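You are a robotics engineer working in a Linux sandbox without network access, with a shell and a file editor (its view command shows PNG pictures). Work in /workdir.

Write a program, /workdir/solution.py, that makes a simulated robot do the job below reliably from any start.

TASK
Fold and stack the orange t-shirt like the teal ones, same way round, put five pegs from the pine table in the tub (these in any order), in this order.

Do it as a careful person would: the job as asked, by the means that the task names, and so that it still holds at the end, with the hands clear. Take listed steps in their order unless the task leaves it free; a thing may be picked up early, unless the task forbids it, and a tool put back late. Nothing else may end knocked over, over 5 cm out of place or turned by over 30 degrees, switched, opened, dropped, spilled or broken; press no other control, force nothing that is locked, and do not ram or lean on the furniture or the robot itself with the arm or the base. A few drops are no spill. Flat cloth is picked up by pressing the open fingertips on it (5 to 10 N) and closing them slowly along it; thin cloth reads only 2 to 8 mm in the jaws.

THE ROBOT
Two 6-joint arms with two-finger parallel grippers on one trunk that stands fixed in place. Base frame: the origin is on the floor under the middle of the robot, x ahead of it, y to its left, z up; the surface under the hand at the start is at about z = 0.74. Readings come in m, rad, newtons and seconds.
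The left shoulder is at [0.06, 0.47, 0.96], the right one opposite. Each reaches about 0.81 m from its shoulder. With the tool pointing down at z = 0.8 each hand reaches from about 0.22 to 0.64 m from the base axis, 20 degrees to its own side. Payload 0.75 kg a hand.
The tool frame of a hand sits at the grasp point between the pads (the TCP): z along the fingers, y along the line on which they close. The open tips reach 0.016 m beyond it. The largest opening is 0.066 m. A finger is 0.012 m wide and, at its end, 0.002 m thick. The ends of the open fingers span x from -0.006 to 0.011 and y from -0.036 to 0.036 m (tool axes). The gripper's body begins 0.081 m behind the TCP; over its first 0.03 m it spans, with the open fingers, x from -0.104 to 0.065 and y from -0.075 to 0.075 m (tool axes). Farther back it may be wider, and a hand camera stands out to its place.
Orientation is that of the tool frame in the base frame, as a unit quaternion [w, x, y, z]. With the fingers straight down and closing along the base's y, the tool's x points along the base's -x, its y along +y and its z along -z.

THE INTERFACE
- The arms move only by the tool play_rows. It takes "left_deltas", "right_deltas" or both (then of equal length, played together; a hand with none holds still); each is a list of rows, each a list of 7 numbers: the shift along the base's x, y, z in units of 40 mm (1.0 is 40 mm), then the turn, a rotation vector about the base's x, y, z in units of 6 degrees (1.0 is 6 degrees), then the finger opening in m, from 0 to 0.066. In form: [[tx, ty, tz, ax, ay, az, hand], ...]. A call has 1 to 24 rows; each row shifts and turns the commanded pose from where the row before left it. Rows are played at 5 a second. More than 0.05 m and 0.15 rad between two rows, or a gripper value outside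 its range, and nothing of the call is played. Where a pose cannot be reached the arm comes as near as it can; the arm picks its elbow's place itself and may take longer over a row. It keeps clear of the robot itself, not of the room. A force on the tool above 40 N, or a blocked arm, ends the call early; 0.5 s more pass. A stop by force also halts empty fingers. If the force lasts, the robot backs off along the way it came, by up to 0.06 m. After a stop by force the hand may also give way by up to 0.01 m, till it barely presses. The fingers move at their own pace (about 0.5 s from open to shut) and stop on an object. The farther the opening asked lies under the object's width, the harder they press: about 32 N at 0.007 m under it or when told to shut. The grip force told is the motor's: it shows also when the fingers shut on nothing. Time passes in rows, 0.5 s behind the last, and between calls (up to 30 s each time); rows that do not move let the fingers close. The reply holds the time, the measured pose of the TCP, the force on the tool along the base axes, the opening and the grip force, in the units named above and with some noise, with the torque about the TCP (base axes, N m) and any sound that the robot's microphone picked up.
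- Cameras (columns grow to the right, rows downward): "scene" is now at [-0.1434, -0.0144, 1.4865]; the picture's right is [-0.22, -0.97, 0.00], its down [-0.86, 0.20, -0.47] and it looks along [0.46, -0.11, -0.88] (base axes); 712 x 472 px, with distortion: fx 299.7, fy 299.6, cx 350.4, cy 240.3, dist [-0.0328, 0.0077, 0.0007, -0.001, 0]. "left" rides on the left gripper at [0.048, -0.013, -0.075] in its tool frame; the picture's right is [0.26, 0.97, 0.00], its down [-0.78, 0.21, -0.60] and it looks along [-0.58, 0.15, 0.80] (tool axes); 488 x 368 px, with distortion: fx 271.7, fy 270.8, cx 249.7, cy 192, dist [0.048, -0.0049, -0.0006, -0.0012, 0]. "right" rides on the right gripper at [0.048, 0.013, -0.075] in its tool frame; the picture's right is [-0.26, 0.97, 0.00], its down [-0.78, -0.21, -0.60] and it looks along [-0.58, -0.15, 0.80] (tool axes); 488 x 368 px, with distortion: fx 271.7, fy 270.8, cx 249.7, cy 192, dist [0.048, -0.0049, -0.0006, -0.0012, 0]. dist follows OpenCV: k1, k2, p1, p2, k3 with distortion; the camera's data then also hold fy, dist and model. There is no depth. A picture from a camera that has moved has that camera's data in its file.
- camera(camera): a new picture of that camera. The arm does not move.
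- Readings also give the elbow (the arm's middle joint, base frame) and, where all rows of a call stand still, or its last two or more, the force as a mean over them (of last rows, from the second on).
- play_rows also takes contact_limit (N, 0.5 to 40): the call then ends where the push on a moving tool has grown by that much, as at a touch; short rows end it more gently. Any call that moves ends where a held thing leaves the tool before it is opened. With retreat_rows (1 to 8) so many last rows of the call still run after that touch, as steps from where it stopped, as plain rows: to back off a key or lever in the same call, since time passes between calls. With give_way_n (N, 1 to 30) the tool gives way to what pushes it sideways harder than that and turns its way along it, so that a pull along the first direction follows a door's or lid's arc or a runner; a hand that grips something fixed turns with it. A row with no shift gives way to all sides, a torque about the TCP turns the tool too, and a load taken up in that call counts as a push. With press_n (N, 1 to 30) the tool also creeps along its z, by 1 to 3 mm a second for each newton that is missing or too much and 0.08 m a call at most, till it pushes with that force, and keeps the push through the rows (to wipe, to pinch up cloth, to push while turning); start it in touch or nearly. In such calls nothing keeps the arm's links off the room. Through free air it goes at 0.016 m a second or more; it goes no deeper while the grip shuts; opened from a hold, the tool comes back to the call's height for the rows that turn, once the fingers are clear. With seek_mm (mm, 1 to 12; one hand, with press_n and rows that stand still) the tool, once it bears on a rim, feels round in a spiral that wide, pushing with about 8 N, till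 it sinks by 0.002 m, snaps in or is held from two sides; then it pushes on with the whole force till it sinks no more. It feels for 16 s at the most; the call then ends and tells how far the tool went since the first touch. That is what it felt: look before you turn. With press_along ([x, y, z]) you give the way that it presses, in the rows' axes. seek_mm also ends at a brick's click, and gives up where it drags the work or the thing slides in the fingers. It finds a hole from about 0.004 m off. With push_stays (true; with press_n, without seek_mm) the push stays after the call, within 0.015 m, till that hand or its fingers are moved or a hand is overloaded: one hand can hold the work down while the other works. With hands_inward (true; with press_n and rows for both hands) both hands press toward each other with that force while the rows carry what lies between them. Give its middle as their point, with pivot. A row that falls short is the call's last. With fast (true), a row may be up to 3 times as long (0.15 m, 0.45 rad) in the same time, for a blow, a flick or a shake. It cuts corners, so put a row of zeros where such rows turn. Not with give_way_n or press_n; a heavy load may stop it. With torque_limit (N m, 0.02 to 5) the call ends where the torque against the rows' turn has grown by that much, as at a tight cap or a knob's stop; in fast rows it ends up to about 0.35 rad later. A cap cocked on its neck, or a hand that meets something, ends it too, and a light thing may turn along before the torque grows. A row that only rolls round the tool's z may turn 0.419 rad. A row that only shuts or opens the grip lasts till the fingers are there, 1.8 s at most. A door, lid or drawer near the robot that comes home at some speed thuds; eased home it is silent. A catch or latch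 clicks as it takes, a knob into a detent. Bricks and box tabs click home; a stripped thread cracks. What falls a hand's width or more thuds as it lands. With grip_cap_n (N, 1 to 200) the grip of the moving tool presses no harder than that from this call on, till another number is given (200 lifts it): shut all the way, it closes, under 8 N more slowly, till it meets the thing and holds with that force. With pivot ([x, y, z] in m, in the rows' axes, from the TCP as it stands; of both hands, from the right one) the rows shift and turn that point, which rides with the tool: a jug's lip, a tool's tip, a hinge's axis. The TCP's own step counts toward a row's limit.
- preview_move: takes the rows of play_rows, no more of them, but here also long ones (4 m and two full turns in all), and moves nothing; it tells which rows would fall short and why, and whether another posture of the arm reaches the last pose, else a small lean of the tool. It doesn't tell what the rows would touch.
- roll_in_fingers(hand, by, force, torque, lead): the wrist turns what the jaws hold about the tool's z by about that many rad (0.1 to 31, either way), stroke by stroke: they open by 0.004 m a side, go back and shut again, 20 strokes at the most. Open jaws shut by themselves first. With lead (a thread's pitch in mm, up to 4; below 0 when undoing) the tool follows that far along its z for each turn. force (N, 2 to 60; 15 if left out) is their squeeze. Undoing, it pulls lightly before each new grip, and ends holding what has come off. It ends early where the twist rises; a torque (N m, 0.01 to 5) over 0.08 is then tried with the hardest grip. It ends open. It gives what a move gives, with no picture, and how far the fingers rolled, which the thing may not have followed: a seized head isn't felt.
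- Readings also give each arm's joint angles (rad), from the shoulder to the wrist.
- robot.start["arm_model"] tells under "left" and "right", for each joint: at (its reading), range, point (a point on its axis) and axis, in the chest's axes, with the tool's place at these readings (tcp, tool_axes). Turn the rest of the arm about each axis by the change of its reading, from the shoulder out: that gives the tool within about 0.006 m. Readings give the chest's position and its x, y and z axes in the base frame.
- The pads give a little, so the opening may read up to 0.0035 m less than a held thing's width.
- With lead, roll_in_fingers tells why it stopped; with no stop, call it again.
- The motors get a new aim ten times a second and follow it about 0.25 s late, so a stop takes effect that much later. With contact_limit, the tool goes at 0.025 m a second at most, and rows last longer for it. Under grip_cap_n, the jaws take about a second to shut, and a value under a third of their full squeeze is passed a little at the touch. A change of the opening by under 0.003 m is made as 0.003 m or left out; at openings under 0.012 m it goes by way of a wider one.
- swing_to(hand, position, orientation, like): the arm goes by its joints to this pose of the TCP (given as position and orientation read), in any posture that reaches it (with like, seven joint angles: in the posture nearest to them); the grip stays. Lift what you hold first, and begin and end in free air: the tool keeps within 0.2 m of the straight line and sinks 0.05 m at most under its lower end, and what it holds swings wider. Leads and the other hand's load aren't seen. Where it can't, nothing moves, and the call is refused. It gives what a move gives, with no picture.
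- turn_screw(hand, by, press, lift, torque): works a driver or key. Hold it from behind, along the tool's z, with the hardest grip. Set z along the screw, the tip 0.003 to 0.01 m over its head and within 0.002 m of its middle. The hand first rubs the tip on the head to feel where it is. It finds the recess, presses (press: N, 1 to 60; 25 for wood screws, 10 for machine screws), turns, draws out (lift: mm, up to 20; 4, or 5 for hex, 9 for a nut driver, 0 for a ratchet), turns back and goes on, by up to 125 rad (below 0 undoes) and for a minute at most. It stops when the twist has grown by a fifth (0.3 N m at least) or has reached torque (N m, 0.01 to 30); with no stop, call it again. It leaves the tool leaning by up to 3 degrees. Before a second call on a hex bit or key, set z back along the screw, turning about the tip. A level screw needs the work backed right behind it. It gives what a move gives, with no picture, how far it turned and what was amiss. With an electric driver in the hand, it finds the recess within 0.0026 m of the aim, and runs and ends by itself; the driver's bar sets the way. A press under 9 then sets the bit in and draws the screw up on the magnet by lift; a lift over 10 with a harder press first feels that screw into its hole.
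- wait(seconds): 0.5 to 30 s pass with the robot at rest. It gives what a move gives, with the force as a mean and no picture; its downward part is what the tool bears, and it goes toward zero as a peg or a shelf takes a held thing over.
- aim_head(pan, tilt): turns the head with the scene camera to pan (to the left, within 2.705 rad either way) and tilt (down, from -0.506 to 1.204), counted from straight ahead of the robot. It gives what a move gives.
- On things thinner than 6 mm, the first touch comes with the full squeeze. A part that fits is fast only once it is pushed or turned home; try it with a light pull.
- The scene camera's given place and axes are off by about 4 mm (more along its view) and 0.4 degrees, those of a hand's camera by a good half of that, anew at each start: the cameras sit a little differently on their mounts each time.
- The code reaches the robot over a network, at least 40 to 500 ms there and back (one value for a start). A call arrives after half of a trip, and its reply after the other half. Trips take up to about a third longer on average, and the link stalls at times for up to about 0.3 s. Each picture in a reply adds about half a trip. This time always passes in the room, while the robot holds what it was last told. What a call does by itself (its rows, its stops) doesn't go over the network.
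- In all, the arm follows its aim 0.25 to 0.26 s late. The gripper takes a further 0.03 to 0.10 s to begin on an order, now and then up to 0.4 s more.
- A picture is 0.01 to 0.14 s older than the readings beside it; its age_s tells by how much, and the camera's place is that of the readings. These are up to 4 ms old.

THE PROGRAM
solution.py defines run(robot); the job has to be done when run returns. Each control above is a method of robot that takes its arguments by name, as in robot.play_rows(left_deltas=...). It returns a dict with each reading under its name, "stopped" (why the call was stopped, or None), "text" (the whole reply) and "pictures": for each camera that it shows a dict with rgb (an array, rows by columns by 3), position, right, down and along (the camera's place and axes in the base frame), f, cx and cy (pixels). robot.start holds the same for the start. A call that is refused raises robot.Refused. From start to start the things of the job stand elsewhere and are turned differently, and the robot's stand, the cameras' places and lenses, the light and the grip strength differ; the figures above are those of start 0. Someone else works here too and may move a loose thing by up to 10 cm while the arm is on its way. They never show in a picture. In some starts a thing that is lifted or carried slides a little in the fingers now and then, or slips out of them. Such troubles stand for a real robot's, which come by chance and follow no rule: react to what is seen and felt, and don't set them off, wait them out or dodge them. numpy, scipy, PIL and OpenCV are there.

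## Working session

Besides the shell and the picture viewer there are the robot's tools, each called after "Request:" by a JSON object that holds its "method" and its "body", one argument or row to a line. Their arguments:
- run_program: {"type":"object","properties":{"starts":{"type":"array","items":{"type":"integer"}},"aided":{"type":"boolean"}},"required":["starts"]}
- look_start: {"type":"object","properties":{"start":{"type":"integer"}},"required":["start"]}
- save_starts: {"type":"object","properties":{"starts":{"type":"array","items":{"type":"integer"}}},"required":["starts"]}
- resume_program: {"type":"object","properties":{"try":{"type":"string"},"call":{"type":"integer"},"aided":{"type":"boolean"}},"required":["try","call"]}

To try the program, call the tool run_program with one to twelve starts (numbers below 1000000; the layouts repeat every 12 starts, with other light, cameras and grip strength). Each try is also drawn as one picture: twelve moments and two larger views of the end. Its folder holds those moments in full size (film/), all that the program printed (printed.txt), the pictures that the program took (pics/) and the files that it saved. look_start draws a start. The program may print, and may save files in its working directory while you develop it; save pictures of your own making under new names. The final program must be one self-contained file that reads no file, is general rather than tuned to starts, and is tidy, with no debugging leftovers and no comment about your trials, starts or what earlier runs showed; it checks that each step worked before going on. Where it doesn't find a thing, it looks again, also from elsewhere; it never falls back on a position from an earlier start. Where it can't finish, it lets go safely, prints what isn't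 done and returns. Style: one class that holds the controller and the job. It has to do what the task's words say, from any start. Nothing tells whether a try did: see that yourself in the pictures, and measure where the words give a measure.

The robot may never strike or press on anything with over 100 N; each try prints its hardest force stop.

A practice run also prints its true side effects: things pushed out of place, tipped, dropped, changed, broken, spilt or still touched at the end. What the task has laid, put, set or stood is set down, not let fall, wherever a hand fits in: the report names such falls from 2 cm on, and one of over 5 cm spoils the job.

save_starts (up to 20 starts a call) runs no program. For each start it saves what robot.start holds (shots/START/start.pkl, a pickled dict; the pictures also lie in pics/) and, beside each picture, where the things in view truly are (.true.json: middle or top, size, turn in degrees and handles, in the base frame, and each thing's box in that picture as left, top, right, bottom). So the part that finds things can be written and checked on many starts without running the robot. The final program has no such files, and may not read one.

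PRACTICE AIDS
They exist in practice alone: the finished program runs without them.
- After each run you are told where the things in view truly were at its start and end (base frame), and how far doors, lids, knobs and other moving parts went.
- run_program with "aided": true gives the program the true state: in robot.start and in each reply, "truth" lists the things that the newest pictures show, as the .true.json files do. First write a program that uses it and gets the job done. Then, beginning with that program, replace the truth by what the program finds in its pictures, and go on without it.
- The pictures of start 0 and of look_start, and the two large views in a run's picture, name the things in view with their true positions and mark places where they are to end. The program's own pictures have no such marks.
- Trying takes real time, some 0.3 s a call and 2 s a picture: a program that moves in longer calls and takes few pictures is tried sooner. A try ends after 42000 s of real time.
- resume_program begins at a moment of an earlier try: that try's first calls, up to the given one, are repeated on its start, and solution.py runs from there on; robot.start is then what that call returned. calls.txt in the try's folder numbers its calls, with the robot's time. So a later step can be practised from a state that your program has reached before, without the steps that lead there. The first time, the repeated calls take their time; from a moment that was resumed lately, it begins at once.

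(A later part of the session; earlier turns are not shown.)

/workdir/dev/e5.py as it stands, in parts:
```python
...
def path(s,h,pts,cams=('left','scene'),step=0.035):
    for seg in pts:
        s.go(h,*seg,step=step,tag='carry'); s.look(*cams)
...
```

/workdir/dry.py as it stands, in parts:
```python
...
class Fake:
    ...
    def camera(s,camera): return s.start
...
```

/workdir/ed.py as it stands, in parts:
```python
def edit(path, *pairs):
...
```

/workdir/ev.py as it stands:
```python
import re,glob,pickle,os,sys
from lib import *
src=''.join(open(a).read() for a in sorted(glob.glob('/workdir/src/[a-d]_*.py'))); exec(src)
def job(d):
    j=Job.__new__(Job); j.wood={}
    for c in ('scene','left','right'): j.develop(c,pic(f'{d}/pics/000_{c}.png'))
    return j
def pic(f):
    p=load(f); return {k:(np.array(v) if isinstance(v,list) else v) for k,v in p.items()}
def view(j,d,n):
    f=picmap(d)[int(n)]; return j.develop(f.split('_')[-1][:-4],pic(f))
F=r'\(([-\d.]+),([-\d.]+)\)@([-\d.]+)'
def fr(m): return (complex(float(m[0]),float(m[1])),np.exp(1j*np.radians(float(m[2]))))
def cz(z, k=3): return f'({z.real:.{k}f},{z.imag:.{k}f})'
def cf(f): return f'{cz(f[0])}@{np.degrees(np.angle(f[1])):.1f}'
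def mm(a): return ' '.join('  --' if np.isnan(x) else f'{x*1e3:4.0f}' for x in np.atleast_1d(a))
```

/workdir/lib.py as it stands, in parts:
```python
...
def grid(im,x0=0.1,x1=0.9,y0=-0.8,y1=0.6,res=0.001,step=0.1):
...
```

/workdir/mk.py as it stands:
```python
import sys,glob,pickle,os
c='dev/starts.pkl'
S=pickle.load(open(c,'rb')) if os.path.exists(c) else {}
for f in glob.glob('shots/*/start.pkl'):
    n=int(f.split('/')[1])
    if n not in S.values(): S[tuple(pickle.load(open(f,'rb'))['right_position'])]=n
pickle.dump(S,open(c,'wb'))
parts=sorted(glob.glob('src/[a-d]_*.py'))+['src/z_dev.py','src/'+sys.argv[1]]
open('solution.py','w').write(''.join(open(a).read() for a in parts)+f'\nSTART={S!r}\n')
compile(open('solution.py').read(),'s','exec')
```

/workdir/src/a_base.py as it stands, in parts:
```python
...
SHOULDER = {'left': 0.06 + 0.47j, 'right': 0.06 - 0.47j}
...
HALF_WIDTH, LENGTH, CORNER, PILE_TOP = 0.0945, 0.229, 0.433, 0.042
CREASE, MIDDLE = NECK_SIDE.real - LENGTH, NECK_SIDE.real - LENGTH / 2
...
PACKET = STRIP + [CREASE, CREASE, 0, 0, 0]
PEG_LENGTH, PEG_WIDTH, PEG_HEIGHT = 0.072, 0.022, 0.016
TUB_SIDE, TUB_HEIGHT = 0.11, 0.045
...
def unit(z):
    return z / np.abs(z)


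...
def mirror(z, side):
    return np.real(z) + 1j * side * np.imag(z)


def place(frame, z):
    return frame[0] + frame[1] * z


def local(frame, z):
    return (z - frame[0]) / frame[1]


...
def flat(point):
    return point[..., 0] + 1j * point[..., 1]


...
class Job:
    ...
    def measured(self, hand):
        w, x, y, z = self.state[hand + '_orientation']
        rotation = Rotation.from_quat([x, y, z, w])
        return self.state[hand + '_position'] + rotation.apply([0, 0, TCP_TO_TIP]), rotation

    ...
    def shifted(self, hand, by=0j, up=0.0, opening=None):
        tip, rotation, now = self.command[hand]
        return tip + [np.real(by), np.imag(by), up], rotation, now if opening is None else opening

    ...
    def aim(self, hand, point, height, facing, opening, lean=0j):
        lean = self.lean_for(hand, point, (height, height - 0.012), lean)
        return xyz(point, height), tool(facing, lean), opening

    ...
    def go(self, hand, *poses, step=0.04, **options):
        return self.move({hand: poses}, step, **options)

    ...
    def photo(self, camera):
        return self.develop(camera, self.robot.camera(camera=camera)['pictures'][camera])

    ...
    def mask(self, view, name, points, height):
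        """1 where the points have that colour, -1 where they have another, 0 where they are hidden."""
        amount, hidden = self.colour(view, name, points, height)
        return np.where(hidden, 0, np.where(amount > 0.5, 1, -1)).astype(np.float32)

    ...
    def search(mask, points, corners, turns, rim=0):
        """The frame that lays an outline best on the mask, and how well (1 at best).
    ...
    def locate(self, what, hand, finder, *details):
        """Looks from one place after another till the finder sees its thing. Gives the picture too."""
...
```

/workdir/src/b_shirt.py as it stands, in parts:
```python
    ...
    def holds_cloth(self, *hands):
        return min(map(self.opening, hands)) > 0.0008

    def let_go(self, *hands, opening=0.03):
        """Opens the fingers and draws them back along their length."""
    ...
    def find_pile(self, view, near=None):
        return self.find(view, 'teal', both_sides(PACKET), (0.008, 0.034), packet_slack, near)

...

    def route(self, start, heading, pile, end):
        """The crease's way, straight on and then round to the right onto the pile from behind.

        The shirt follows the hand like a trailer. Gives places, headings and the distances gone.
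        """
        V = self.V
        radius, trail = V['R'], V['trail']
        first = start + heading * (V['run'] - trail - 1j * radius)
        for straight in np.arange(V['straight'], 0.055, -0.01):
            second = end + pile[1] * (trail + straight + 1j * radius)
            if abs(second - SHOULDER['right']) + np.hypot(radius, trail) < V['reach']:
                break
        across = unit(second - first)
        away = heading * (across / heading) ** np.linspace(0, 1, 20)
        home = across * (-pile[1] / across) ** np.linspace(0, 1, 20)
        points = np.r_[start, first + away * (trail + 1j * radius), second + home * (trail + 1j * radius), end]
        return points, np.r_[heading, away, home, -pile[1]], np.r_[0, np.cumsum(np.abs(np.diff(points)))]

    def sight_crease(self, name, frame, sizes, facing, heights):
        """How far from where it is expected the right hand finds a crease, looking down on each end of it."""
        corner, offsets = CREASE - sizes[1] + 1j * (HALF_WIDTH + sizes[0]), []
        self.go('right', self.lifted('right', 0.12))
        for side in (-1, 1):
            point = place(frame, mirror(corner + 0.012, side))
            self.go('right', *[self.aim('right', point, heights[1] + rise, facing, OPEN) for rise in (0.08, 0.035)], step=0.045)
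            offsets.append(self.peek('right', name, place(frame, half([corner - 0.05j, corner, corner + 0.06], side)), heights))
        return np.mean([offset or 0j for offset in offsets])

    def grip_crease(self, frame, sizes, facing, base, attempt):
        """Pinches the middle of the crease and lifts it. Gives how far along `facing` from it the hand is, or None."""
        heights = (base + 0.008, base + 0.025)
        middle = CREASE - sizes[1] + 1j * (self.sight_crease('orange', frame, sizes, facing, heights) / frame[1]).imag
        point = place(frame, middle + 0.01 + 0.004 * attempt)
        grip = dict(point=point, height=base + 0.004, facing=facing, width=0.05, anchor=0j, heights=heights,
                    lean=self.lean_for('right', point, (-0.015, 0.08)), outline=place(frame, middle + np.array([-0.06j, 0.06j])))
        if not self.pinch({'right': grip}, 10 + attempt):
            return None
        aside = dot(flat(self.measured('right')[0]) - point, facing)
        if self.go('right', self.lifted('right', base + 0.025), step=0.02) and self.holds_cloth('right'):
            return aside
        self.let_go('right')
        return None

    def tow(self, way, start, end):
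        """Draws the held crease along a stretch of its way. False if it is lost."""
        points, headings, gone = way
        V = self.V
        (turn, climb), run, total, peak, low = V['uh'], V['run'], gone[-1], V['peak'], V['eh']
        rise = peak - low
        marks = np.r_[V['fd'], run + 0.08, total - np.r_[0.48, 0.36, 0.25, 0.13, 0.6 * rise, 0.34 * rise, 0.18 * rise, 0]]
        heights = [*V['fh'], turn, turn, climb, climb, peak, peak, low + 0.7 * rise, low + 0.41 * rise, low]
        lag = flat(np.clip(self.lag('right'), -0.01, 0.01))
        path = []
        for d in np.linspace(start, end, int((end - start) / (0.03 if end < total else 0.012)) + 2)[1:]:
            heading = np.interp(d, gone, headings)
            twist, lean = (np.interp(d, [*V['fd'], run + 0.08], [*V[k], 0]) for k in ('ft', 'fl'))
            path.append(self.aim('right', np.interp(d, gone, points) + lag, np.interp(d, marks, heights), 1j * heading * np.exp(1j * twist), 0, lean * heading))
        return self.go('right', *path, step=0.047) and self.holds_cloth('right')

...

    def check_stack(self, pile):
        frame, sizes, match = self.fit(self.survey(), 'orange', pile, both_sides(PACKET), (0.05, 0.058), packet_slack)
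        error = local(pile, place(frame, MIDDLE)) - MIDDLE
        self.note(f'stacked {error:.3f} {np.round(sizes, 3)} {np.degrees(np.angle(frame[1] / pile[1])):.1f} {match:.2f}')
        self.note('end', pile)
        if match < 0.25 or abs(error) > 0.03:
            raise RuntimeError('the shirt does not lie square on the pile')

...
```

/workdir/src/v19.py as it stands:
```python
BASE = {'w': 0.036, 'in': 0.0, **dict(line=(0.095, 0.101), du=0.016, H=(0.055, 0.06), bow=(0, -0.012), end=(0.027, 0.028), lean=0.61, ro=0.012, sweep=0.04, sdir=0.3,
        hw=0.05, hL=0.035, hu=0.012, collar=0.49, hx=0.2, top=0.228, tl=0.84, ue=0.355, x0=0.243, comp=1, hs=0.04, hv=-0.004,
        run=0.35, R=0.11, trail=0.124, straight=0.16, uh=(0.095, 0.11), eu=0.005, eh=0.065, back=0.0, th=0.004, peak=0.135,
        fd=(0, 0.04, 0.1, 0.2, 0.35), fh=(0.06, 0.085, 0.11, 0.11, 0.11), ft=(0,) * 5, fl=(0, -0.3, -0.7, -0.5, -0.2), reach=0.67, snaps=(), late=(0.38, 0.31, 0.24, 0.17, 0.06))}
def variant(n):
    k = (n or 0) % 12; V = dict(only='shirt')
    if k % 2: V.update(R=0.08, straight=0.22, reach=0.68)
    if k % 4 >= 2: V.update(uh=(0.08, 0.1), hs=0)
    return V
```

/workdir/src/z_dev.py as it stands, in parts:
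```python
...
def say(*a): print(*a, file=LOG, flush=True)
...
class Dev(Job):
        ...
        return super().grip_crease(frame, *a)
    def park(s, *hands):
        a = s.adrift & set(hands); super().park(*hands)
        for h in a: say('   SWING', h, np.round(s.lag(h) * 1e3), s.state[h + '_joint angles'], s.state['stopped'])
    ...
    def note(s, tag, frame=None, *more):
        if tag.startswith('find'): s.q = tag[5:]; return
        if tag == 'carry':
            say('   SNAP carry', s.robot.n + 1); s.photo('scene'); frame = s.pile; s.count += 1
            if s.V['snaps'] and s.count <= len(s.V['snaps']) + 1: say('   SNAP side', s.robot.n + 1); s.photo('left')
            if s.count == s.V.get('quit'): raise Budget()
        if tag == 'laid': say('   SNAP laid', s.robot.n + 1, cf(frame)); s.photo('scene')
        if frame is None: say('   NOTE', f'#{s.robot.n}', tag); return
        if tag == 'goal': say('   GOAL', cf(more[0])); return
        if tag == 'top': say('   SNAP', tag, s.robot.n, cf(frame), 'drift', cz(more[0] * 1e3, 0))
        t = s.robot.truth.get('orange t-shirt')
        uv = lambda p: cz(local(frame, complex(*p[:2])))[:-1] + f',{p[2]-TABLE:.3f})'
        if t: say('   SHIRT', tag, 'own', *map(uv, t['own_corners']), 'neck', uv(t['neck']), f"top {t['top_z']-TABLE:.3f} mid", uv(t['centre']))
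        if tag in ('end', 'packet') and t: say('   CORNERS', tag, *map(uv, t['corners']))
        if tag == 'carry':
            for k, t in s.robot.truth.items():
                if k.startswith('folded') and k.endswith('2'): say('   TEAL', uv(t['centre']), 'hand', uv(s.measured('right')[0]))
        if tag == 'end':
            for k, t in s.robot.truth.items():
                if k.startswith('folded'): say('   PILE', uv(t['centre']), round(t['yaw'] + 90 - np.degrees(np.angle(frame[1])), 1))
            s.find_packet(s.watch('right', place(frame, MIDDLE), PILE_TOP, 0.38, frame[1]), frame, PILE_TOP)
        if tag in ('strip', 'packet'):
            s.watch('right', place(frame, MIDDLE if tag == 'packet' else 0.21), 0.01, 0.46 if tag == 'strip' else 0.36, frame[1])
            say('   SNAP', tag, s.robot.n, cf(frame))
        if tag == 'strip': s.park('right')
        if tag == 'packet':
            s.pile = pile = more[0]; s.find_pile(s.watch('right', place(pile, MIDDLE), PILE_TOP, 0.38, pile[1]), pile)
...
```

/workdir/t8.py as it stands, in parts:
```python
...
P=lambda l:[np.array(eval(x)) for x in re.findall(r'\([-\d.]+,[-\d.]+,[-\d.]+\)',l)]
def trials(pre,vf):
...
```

```bash
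cd /workdir; cat > t9.py <<'EOF'
from t8 import *
R={}
for d,n,L,ks,pile,way,ds,tips,necks,mids in trials('025','src/v19.py'):
    g=lambda k:[l for l in L if k in l]
    j=job(d); nom=unit(np.interp(ds,way[2],way[1]))
    c=np.array(P(g('CORNERS end')[-1])); pl=max(g('PILE'),key=lambda l:P(l)[0][2]); p=P(pl)[0]
    z=(c[:,0]-p[0]+1j*(c[:,1]-p[1]))*np.exp(-1j*np.radians(float(pl.split()[-1]))); z=z[np.argsort(z.real)]
    off=np.mean([complex(*eval(l.split()[-1])) for l in g('PEEK') if 'teal' in l])/1e3
    for i in (2,3,4):
        v=view(j,d,L[ks[i]].split()[-1]); a=np.linspace(-1.1,1.1,111); r=np.arange(0.08,0.25,0.003)[:,None]
        row=[z[2:].mean().imag*1e3,(local(pile,necks[-1]).imag-p[1])*1e3,z[:2].mean().imag*1e3]
        for o in (0,off/2,off,1j*pile[1]*p[1]):
            m=j.mask(v,'orange',tips[i]-o-nom[i]*r*np.exp(1j*a),0.01)>0
            far=np.median((m*r).max(0)[abs(a)<0.45]); w=m*(r>far-.035)*(r<far-.01); row.append(np.degrees((w*a).sum()/w.sum()))
        R.setdefault(i,[]).append(row)
for i,r in R.items():
    r=np.array(r); print(i); print(np.round(r.T).astype(int)[(0,1,2,3,5) if i==2 else (3,5),:])
    for k in range(3,7):
        s=''
        for t in (0,1): f=np.polyfit(r[:,k],r[:,t],1); s+=f' {np.round(f,1)} res {(np.polyval(f,r[:,k])-r[:,t]).std():.1f} of {r[:,t].std():.1f}'
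        print(s)
EOF
python3 t9.py
```

```text
2
[[  7  -4  36 -30  17  16   5  14   2  12  31  31]
 [  1   0  51 -28  13  21  22  10 -11  27  34  43]
 [ 12  -7  -1  -2   5  -4   6   8   8  -5   1  -4]
 [-16 -16  10  -9 -14  11  -5 -19 -11  -1  -5   1]
 [-17 -12  11 -15   2   6   1 -17 -11  -6  -1   2]]
 [ 0.9 16.8] res 15.0 of 17.1 [ 1.5 24.4] res 16.5 of 21.7
 [ 1.1 17.7] res 13.6 of 17.1 [ 1.8 25. ] res 14.5 of 21.7
 [ 1.2 17.4] res 12.7 of 17.1 [ 1.8 24. ] res 13.7 of 21.7
 [ 0.9 16.7] res 14.9 of 17.1 [ 1.5 24.2] res 16.5 of 21.7
3
[[-11 -11   9 -15 -12   6  -3 -15 -12   3  -3   2]
 [-14  -8  12 -18   6   0   2 -12 -13  -2   1   1]]
 [ 1.4 18.3] res 13.1 of 17.1 [ 2.2 26.3] res 12.5 of 21.7
 [ 1.7 18.6] res 11.0 of 17.1 [ 2.4 25.9] res 9.7 of 21.7
 [ 1.5 17.2] res 10.8 of 17.1 [ 2.2 23.4] res 10.8 of 21.7
 [ 1.3 17.4] res 13.7 of 17.1 [ 2. 25.] res 13.7 of 21.7
4
[[ -4 -10   6 -21 -10  -4  -2 -11 -11   3  -6   6]
 [ -9  -9   8 -22   6  -7   2  -7 -12  -2   1   5]]
 [ 1.7 20.7] res 10.9 of 17.1 [ 2.5 28.8] res 9.9 of 21.7
 [ 2.  20.7] res 8.6 of 17.1 [ 2.7 28.1] res 7.0 of 21.7
 [ 1.7 18.1] res 8.9 of 17.1 [ 2.3 24.1] res 9.7 of 21.7
 [ 2.  21.6] res 10.2 of 17.1 [ 2.8 30.2] res 8.2 of 21.7
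```

```bash
cd /workdir; mkdir -p dev/v19; cp src/[a-z]_*.py src/v19.py dev/v19/; cat > /tmp/e.py <<'EOF'
import sys; sys.path.insert(0,'/workdir')
from ed import edit
edit('src/b_shirt.py',
("    def route(self","    def sight_crease"),
'''    def route(self, start, heading, pile, end):
        """The crease's way, straight on and then round to the right onto the pile from behind.

        The shirt follows the hand like a trailer. Gives the hand's place and the shirt's heading
        for each centimetre.
        """
        V = self.V
        radius, trail = V['R'], V['trail']
        first = start + heading * (0.01 * FLIPPED - trail - 1j * radius)
        for straight in np.arange(V['straight'], 0.055, -0.01):
            second = end + pile[1] * (trail + straight + 1j * radius)
            if abs(second - SHOULDER['right']) + np.hypot(radius, trail) < V['reach']:
                break
        across = unit(second - first)
        away = heading * (across / heading) ** np.linspace(0, 1, 20)
        home = across * (-pile[1] / across) ** np.linspace(0, 1, 20)
        points = np.r_[start, first + away * (trail + 1j * radius), second + home * (trail + 1j * radius), end]
        gone = np.r_[0, np.cumsum(np.abs(np.diff(points)))]
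        even = np.linspace(0, gone[-1], round(100 * gone[-1]) + 1)
        self.note(f'route straight {straight:.2f} across {gone[21]:.2f} total {gone[-1]:.2f}')
        return np.interp(even, gone, points), unit(np.interp(even, gone, np.r_[heading, away, home, -pile[1]]))

''',
("    def tow(self","    def check_stack"),
'''    def tow(self, points, headings, start, end):
        """Draws the held crease along a stretch of its way. Gives how far it got.

        At first the fingers lean back, so that the crease's ends come over with its middle. At the
        pile the hand goes high, so that little of the shirt's weight drags on it.
        """
        V, last = self.V, len(points) - 1
        marks = np.r_[0, 4, 10, FLIPPED, FLIPPED + 8, last - np.r_[48, 36, 25, 13, 5, 3, 1, 0]]
        heights = 0.06, 0.085, 0.11, 0.11, V['uh'], V['uh'], 0.11, 0.11, 0.145, 0.145, 0.125, 0.09, 0.065
        for _ in range(3):
            lag = flat(np.clip(self.lag('right'), -0.01, 0.01))
            arrived = self.go('right', *[
                self.aim('right', points[k] + lag, np.interp(k, marks, heights), 1j * headings[k], 0,
                         -headings[k] * np.interp(k, [0, 10, FLIPPED + 8], [0, 0.7, 0]))
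                for k in range(start + 1, end + 1) if (end - k) % 3 == 0 or k > last - 6], step=0.047)
            if arrived:
                return end
            start += np.argmin(np.abs(points[start:end] - flat(self.command['right'][0])))
        return start

    def trailing(self, view, hitch, heading):
        """By what angle the collar end trails to the right of its heading, seen from the hand."""
        angles, radii = np.linspace(-1.1, 1.1, 111), np.arange(0.08, 0.25, 0.003)[:, None]
        cloth = self.mask(view, 'orange', hitch - heading * radii * np.exp(1j * angles), 0.01) > 0
        length = np.median((cloth * radii).max(axis=0)[np.abs(angles) < 0.45])
        band = (cloth & (np.abs(radii - length + 0.0225) < 0.0125)).sum(axis=0)
        self.note(f'trailing {np.degrees(band @ angles / max(1, band.sum())):.1f} length {length:.3f} n {band.sum()}')
        return band @ angles / band.sum() + self.V['a0'] if band.sum() > 200 else 0

    def haul(self, way, pile, offset, done):
        """Tows the shirt on from where it is, steering by the camera. Gives the way, the pile and how far it got."""
        (points, headings), swerve, marks = way, np.zeros(len(way[0])), np.arange(len(way[0]))
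        last = marks[-1]
        for until, gain in ((FLIPPED, 0), (last - 48, 0), (last - 33, self.V['K'][0]), (last - 24, self.V['K'][1]), (last, 0)):
            if until <= done:
                continue
            done = self.tow(points + 1j * headings * swerve, headings, done, until)
            if done in (last,) or done < until or not self.holds_cloth('right'):
                break
            view = self.photo('scene')
            self.note('carry')
            now = until == last - 48 and self.find_pile(view, pile)
            if now and abs(place(now[0], MIDDLE) - place(pile, MIDDLE)) > 0.02:
                share = np.clip((marks - done) / 15, 0, 1)
                points = points + share * (place(now[0], local(pile, points)) - points)
                headings, pile = headings * (now[0][1] / pile[1]) ** share, now[0]
            if gain:
                angle = self.trailing(view, flat(self.measured('right')[0]) - offset / 2, headings[done])
                against = np.clip(gain * (self.V['trail'] * angle - swerve[done]), -0.05, 0.05)
                self.note(f'steer {against:.3f}')
                swerve = np.interp(marks, [done, done + 6, last - 16, last - 6], [swerve[done], against, against, 0])
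        return (points, headings), pile, done

    def stack(self, frame):
        """Draws the folded shirt by its crease over itself, so that the collar comes up, and onto the pile."""
        V, done, base = self.V, 0, 0.0
        for attempt in range(4):
            view, (frame, sizes) = self.locate('the folded shirt', 'right', self.find_packet, frame, base)
            if not done:
                pile, pile_sizes = self.find_pile(view) or self.locate('the teal pile', 'right', self.find_pile)[1]
                self.note('packet', frame, pile)
                offset = self.sight_crease('teal', pile, pile_sizes, -1j * pile[1], (0.008, 0.034))
            heading = -frame[1] if done else frame[1]
            aside = self.grip_crease(frame, sizes, 1j * heading, base, attempt)
            if aside is None:
                continue
            if not done:
                end = place(pile, CREASE - sizes[1] - pile_sizes[1] + V['eu'] - 1j * aside) + offset
                self.note(f'aside {aside:.3f} end {local(pile, end):.3f}')
                way = self.route(flat(self.command['right'][0]), heading, pile, end)
                self.go('right', self.shifted('right', up=0.035))
            way, pile, done = self.haul(way, pile, offset, done)
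            kept = self.holds_cloth('right')
            self.let_go('right', opening=0.035)
            if kept and done == len(way[0]) - 1:
                return pile
            done = np.argmin(np.abs(way[0] - flat(self.command['right'][0])))
            if done <= 20:
                done = 0
            else:
                frame = (way[0][done] + CREASE * way[1][done], -way[1][done])
                base = PILE_TOP * (done > len(way[0]) - 100 * LENGTH)
        raise RuntimeError('the folded shirt could not be brought onto the pile')

''')
edit('src/z_dev.py',
("            say('   SNAP carry'","            if s.count == s.V.get('quit')"),"            say('   SNAP carry', s.robot.n); frame = s.pile; s.count += 1\n",
("    def grip_crease","    def park"),"")
EOF
python3 /tmp/e.py; sed -i 's/^PEG_LENGTH, PEG_WIDTH/# After so many centimetres of its way to the pile the folded shirt has turned over.\nFLIPPED = 35\n&/' src/a_base.py
cat > src/v20.py <<'EOF'
BASE = {'w': 0.036, 'in': 0.0, **dict(line=(0.095, 0.1), du=0.016, H=(0.055, 0.06), bow=(0, -0.012), end=(0.027, 0.028), lean=0.61, ro=0.012, sweep=0.04, sdir=0.3,
        hw=0.05, hL=0.035, hu=0.012, collar=0.49, hx=0.2, top=0.228, tl=0.84, ue=0.35, x0=0.243, comp=1, hs=0.04, hv=-0.004,
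        R=0.08, trail=0.124, straight=0.22, reach=0.68, uh=0.098, eu=0.005, th=0.004, a0=0.18, K=(1.0, 1.5))}
def variant(n):
    k = (n or 0) % 12; V = dict(only='shirt')
    if k % 2: V.update(hs=0)
    return V
EOF
python3 mk.py v20.py; python3 dry.py 1,3 | tail -3; python3 rep.py 025 top | cut -d'|' -f2; python3 rep.py 025 grip; grep -h "Not done" runs/025*/printed.txt runs/019*/printed.txt; grep -h stacked runs/025*/log.txt
```

```text
1 rows 803
3 rows 785
 hem-neck -62,-57 -69,53 neck 438,-8 corners 245,-107 434,-100 427,79 231,80
 hem-neck -8,-67 -42,68 neck 440,8 corners 233,-79 425,-92 436,100 240,109
 hem-neck -84,-52 -73,74 neck 453,3 corners 239,-89 437,-98 451,91 238,88
 hem-neck -76,-53 -88,66 neck 451,3 corners 252,-89 443,-88 447,85 249,93
 hem-neck -72,-84 -65,44 neck 434,-1 corners 242,-83 428,-93 428,90 235,95
 hem-neck -35,-155 -90,62 neck 451,2 corners 416,-153 440,93 246,94 246,-92
 hem-neck -59,-57 -73,51 neck 433,-15 corners 216,-78 433,-88 422,85 227,84
 hem-neck -76,-82 -92,69 neck 439,3 corners 249,-92 432,-90 435,83 237,95
 hem-neck -57,-76 -50,69 neck 437,-7 corners 249,-101 425,-105 425,93 229,87
 hem-neck -46,-63 -60,53 neck 451,-6 corners 255,-91 439,-105 442,84 239,84
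 hem-neck -93,-57 -53,70 neck 441,-1 corners 240,-85 423,-99 435,101 229,94
 hem-neck -96,-61 -56,54 neck 450,-13 corners 251,-100 440,-103 443,76 233,85
36 r4.0/7>3.1/22>3.1/22 r3.3/26>3.3/26 l6.3/4>3.4/26>3.4/26 r7.8/6>6.4/11>5.4/18>5.2/18 r5.5/19>5.3/18
37 r3.4/28>3.4/27 r3.8/10>3.2/26>3.2/26 l5.2/3>3.8/22>3.8/21 r7.9/4>4.9/28>4.7/28 r8.3/3>3.1/28>3.1/28
38 r4.1/4>2.7/28>2.7/28 r3.2/6>2.7/27>2.7/27 l3.2/28>3.2/28 r3.8/22>3.6/22 r4.9/18>4.7/18
39 r3.6/11>2.9/32>2.9/32 r4.1/6>3.1/23>3.1/23 l8.4/4>4.8/32>4.8/32 r7.9/4>5.0/32>5.0/32 r7.4/4>3.8/11>3.6/25>3.4/25
40 r3.6/28>3.5/28 r4.1/7>3.3/28>3.3/28 l7.6/5>3.7/28>3.7/29 r8.2/10>7.1/20>5.2/28 r3.2/28>3.2/28
41 r3.7/26>3.7/26 r4.1/8>3.1/22>3.1/22 l6.5/6>5.4/18>5.4/18 r2.4/17>2.4/17 r3.4/26>3.4/26
42 r4.7/9>3.5/31>3.5/31 r4.7/9>3.5/32>3.5/32 l3.9/22>3.9/23 r3.5/27>3.5/27 r6.6/17>6.2/16
43 r3.6/11>2.9/33>2.9/34 r3.4/34>3.4/34 l4.9/21>4.6/21 r7.8/6>5.0/33>4.9/33 r8.4/5>3.2/33>3.1/33
44 r3.6/21>3.6/21 r3.8/21>3.8/21 l4.6/21>4.6/21 r6.0/14>5.5/21>5.3/21 r6.2/5>3.6/21>3.4/21
45 r3.6/22>3.6/21 r4.3/6>3.4/22>3.2/22 l4.0/14>3.5/22>3.5/23 r6.8/19>6.2/18 r3.2/22>3.2/21
46 r4.3/8>3.8/23>3.8/23 r2.3/23>2.3/23 l3.1/23>3.1/23 r5.1/16>4.9/17>4.7/17 r7.3/4>4.0/9>3.4/22>3.4/23
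47 r3.7/24>3.7/24 r3.7/6>3.0/21>3.0/22 l2.5/12>2.2/24>2.2/24 r7.8/5>6.5/12>5.6/17>5.3/16 r3.3/24>3.2/24
   NOTE #119 stacked 0.000+0.005j [ 0.    -0.008] 0.0 0.77
   NOTE #126 stacked 0.004-0.007j [ 0.016 -0.006] -1.4 0.58
   NOTE #144 stacked -0.001+0.020j [-0.001 -0.005] 17.2 0.66
   NOTE #125 stacked -0.002-0.020j [-0.005 -0.012] -6.6 0.71
   NOTE #119 stacked -0.002+0.006j [-0.   -0.01] 3.3 0.73
   NOTE #108 stacked 0.007+0.010j [ 0.01  -0.011] 1.6 0.63
   NOTE #126 stacked -0.002+0.013j [-0.001 -0.006] 3.0 0.66
   NOTE #117 stacked 0.003+0.009j [ 0.004 -0.01 ] 3.9 0.63
   NOTE #114 stacked 0.002+0.011j [ 0.031 -0.006] -4.5 0.48
   NOTE #131 stacked 0.007+0.002j [-0.    -0.008] 6.6 0.71
   NOTE #130 stacked 0.000+0.012j [ 0.002 -0.003] 11.3 0.73
   NOTE #115 stacked 0.004+0.025j [ 0.008 -0.007] 6.5 0.66
```

Request:
{"method": "save_starts", "body": {
  "starts": [54,57,58,59,62,63,64,65,66,69,70,71]
}}

```text
shots/54: start.pkl, pics/000_scene.true.json, pics/000_right.true.json, pics/000_left.true.json
shots/57: start.pkl, pics/000_scene.true.json, pics/000_right.true.json, pics/000_left.true.json
shots/58: start.pkl, pics/000_scene.true.json, pics/000_right.true.json, pics/000_left.true.json
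shots/59: start.pkl, pics/000_scene.true.json, pics/000_right.true.json, pics/000_left.true.json
shots/62: start.pkl, pics/000_scene.true.json, pics/000_right.true.json, pics/000_left.true.json
shots/63: start.pkl, pics/000_scene.true.json, pics/000_right.true.json, pics/000_left.true.json
shots/64: start.pkl, pics/000_scene.true.json, pics/000_right.true.json, pics/000_left.true.json
shots/65: start.pkl, pics/000_scene.true.json, pics/000_right.true.json, pics/000_left.true.json
shots/66: start.pkl, pics/000_scene.true.json, pics/000_right.true.json, pics/000_left.true.json
shots/69: start.pkl, pics/000_scene.true.json, pics/000_right.true.json, pics/000_left.true.json
shots/70: start.pkl, pics/000_scene.true.json, pics/000_right.true.json, pics/000_left.true.json
shots/71: start.pkl, pics/000_scene.true.json, pics/000_right.true.json, pics/000_left.true.json
```

```bash
cd /workdir; python3 mk.py v20.py; rm -f /tmp/e.png; RES=0.0018 python3 sn.py /tmp/e.png 025 38,41,42,46 strip,packet 8; awk '/SNAP strip/{f=1} f&&/ r tip|PEEK|SHIRT/{print} /SHIRT packet/{exit}' runs/025_start41/log.txt | sed -E 's/ t=[0-9/]+//' | cut -c1-130
```

```text
park      #45 r tip=[0.259,-0.478,0.287] lag=[1,-2,-7] L=1 F=[9,-1,7] o=65.6 g=0 
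pinch     #46 r tip=[0.269,-0.243,0.04] lag=[8,4,-6] L=25 F=[2,2,5] o=49.6 g=0 
   PEEK #47 left orange 26 [12, 14] (-0.1,-10.0)
   PEEK #48 right orange 26 [3, 12] (13.5,-11.2)
pinch     #49 r tip=[0.291,-0.253,0.038] lag=[0,2,-8] L=26 F=[-6,-2,5] o=49.6 g=0 
press     #50 r tip=[0.292,-0.251,0.012] lag=[-1,1,-9] L=26 F=[-10,-11,20] o=50.0 g=1 
pinch     #51 r tip=[0.293,-0.248,0.002] lag=[-2,-1,-10] L=26 F=[-8,-6,14] o=2.4 g=17 
pinch     #53 r tip=[0.292,-0.248,0.015] lag=[-1,-2,-9] L=26 F=[10,4,-12] o=2.4 g=17 
fold_hem  #54 r tip=[0.302,-0.249,0.046] lag=[-1,0,-9] L=26 F=[-3,1,-10] o=2.4 g=17 
fold_hem  #55 r tip=[0.263,-0.254,0.127] lag=[5,3,-7] L=32 F=[11,8,-6] o=2.4 g=17 
fold_hem  #56 r tip=[0.218,-0.254,0.227] lag=[3,3,-6] L=49 F=[12,7,-1] o=2.4 g=16 
   PEEK #57 scene orange 78 [19, 23] (-14.0,-9.4)
   SHIRT top own (0.138,-0.110,0.207) (0.148,0.065,0.219) (0.364,-0.026,0.016) (0.368,0.041,0.014) neck (0.438,-0.010,0.002) top 0
fold_hem  #58 r tip=[0.413,-0.257,0.063] lag=[-2,1,-4] L=23 F=[-12,-4,4] o=2.4 g=17 
fold_hem  #59 r tip=[0.404,-0.261,0.027] lag=[6,4,-1] L=22 F=[3,3,6] o=2.4 g=17 
fold_hem  #60 r tip=[0.404,-0.262,0.026] lag=[7,5,0] L=22 F=[4,2,4] o=12.6 g=0 
fold_hem  #61 r tip=[0.448,-0.256,0.03] lag=[2,1,-4] L=23 F=[-13,-3,4] o=12.6 g=1 
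let_go    #62 r tip=[0.449,-0.256,0.029] lag=[2,1,-4] L=23 F=[-6,-1,4] o=24.5 g=0 
let_go    #63 r tip=[0.446,-0.28,0.082] lag=[5,3,0] L=23 F=[3,1,-9] o=24.5 g=0 
park      #64 r tip=[0.255,-0.481,0.286] lag=[5,1,-6] L=1 F=[10,0,2] o=66.0 g=0 
   SHIRT packet own (0.416,-0.153,0.003) (0.361,0.064,0.043) (0.382,-0.019,0.010) (0.382,0.046,0.010) neck (0.451,0.002,0.002) top
```

View /tmp/e.png

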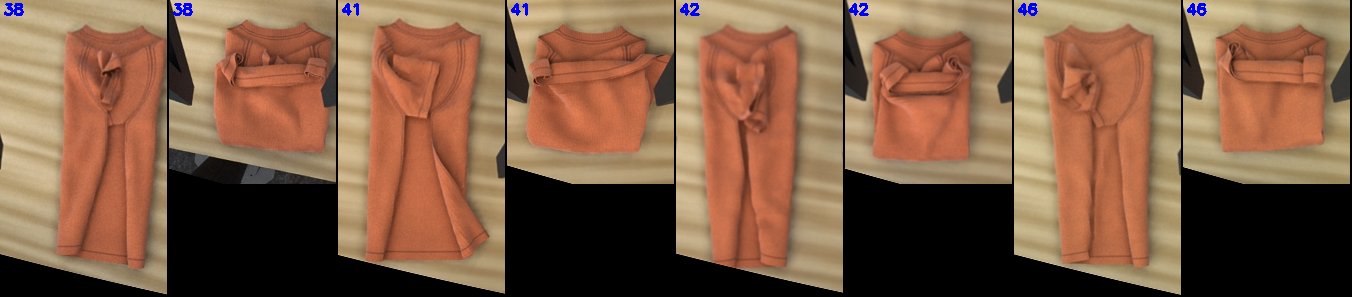

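```bash
cd /workdir; cat > t10.py <<'EOF'
from ev import *
P=lambda l:[np.array(eval(x)) for x in re.findall(r'\([-\d.]+,[-\d.]+,[-\d.]+\)',l)]
R={-1:[],1:[]}
for d in sorted(sum((glob.glob(f'runs/{p}_*') for p in sys.argv[1:]),[])):
    L=open(d+'/log.txt').read().split('\n'); j=job(d)
    for k,l in enumerate(L):
        m=re.search(r'NOTE #(\d+) stray (-?1) u=(\S+) (\S+)',l)
        if not m: continue
        side=int(m[2]); frame=fr(re.search(F,[x for x in L[:k] if 'FIND' in x][-1]).groups()); v=view(j,d,m[1])
        pts=j.grid(0.23+1j*(HALF_WIDTH+0.07),0.23,0.13,0.004)
        out=0.004*(j.mask(v,'orange',place(frame,mirror(pts,side)),0.01)>0).sum(axis=1)-0.06; u=pts[:,0].real
        hem=np.convolve(out,np.ones(5)/5,'same')[u<0.08].max(); mid=np.median(out[(u>0.14)&(u<0.24)]); sh=np.median(out[(u>0.3)&(u<0.4)])
        t=P([x for x in L[:k] if 'SHIRT side' in x][-1])[int(side>0)]
        R[side].append((round(t[1]*side*1e3),round(t[2]*1e3),d[5:8]+'_'+d.split('start')[1],m[3],m[4],*np.round(np.array([hem,mid,sh])*1e3).astype(int).tolist()))
for s in R:
    r=sorted(R[s])[::-1]; print(s,len(r)); [print('  ',*x) for x in r[:9]]; print('   rest hem max',sorted(x[5] for x in r[9:])[-4:],'hem-mid',sorted(x[5]-x[6] for x in r[9:])[-4:],'stray',sorted(x[4] for x in r[9:])[-4:])
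EOF
python3 t10.py 016 017 019 025
```

```text
-1 48
   133 2 025_41 0.07 0.028 31 -12 -4
   115 8 019_30 0.04 0.011 11 -12 0
   96 7 019_26 0.03 0.025 27 12 12
   94 7 019_27 0.03 0.012 12 4 8
   94 7 017_14 0.04 0.020 20 12 8
   91 7 019_29 0.39 0.028 24 20 24
   91 7 017_15 0.04 0.013 15 4 8
   90 8 017_13 0.04 0.010 10 8 4
   89 8 019_25 0.04 0.010 12 4 0
   rest hem max [8, 12, 12, 12] hem-mid [6, 8, 12, 14] stray ['0.016', '0.016', '0.016', '0.020']
1 48
   92 7 019_31 0.11 0.008 8 8 8
   92 6 019_29 0.10 0.016 16 16 16
   89 9 019_26 0.36 0.012 4 8 12
   88 8 016_8 0.34 0.008 4 4 8
   82 6 017_16 0.07 0.004 4 4 4
   80 18 017_14 0.33 0.008 -4 0 8
   80 6 025_37 0.35 0.008 0 4 8
   80 6 017_20 0.28 0.009 3 8 8
   78 6 025_39 0.02 0.000 -4 -4 0
   rest hem max [3, 4, 4, 4] hem-mid [0, 0, 4, 4] stray ['0.008', '0.008', '0.010', '0.012']
```

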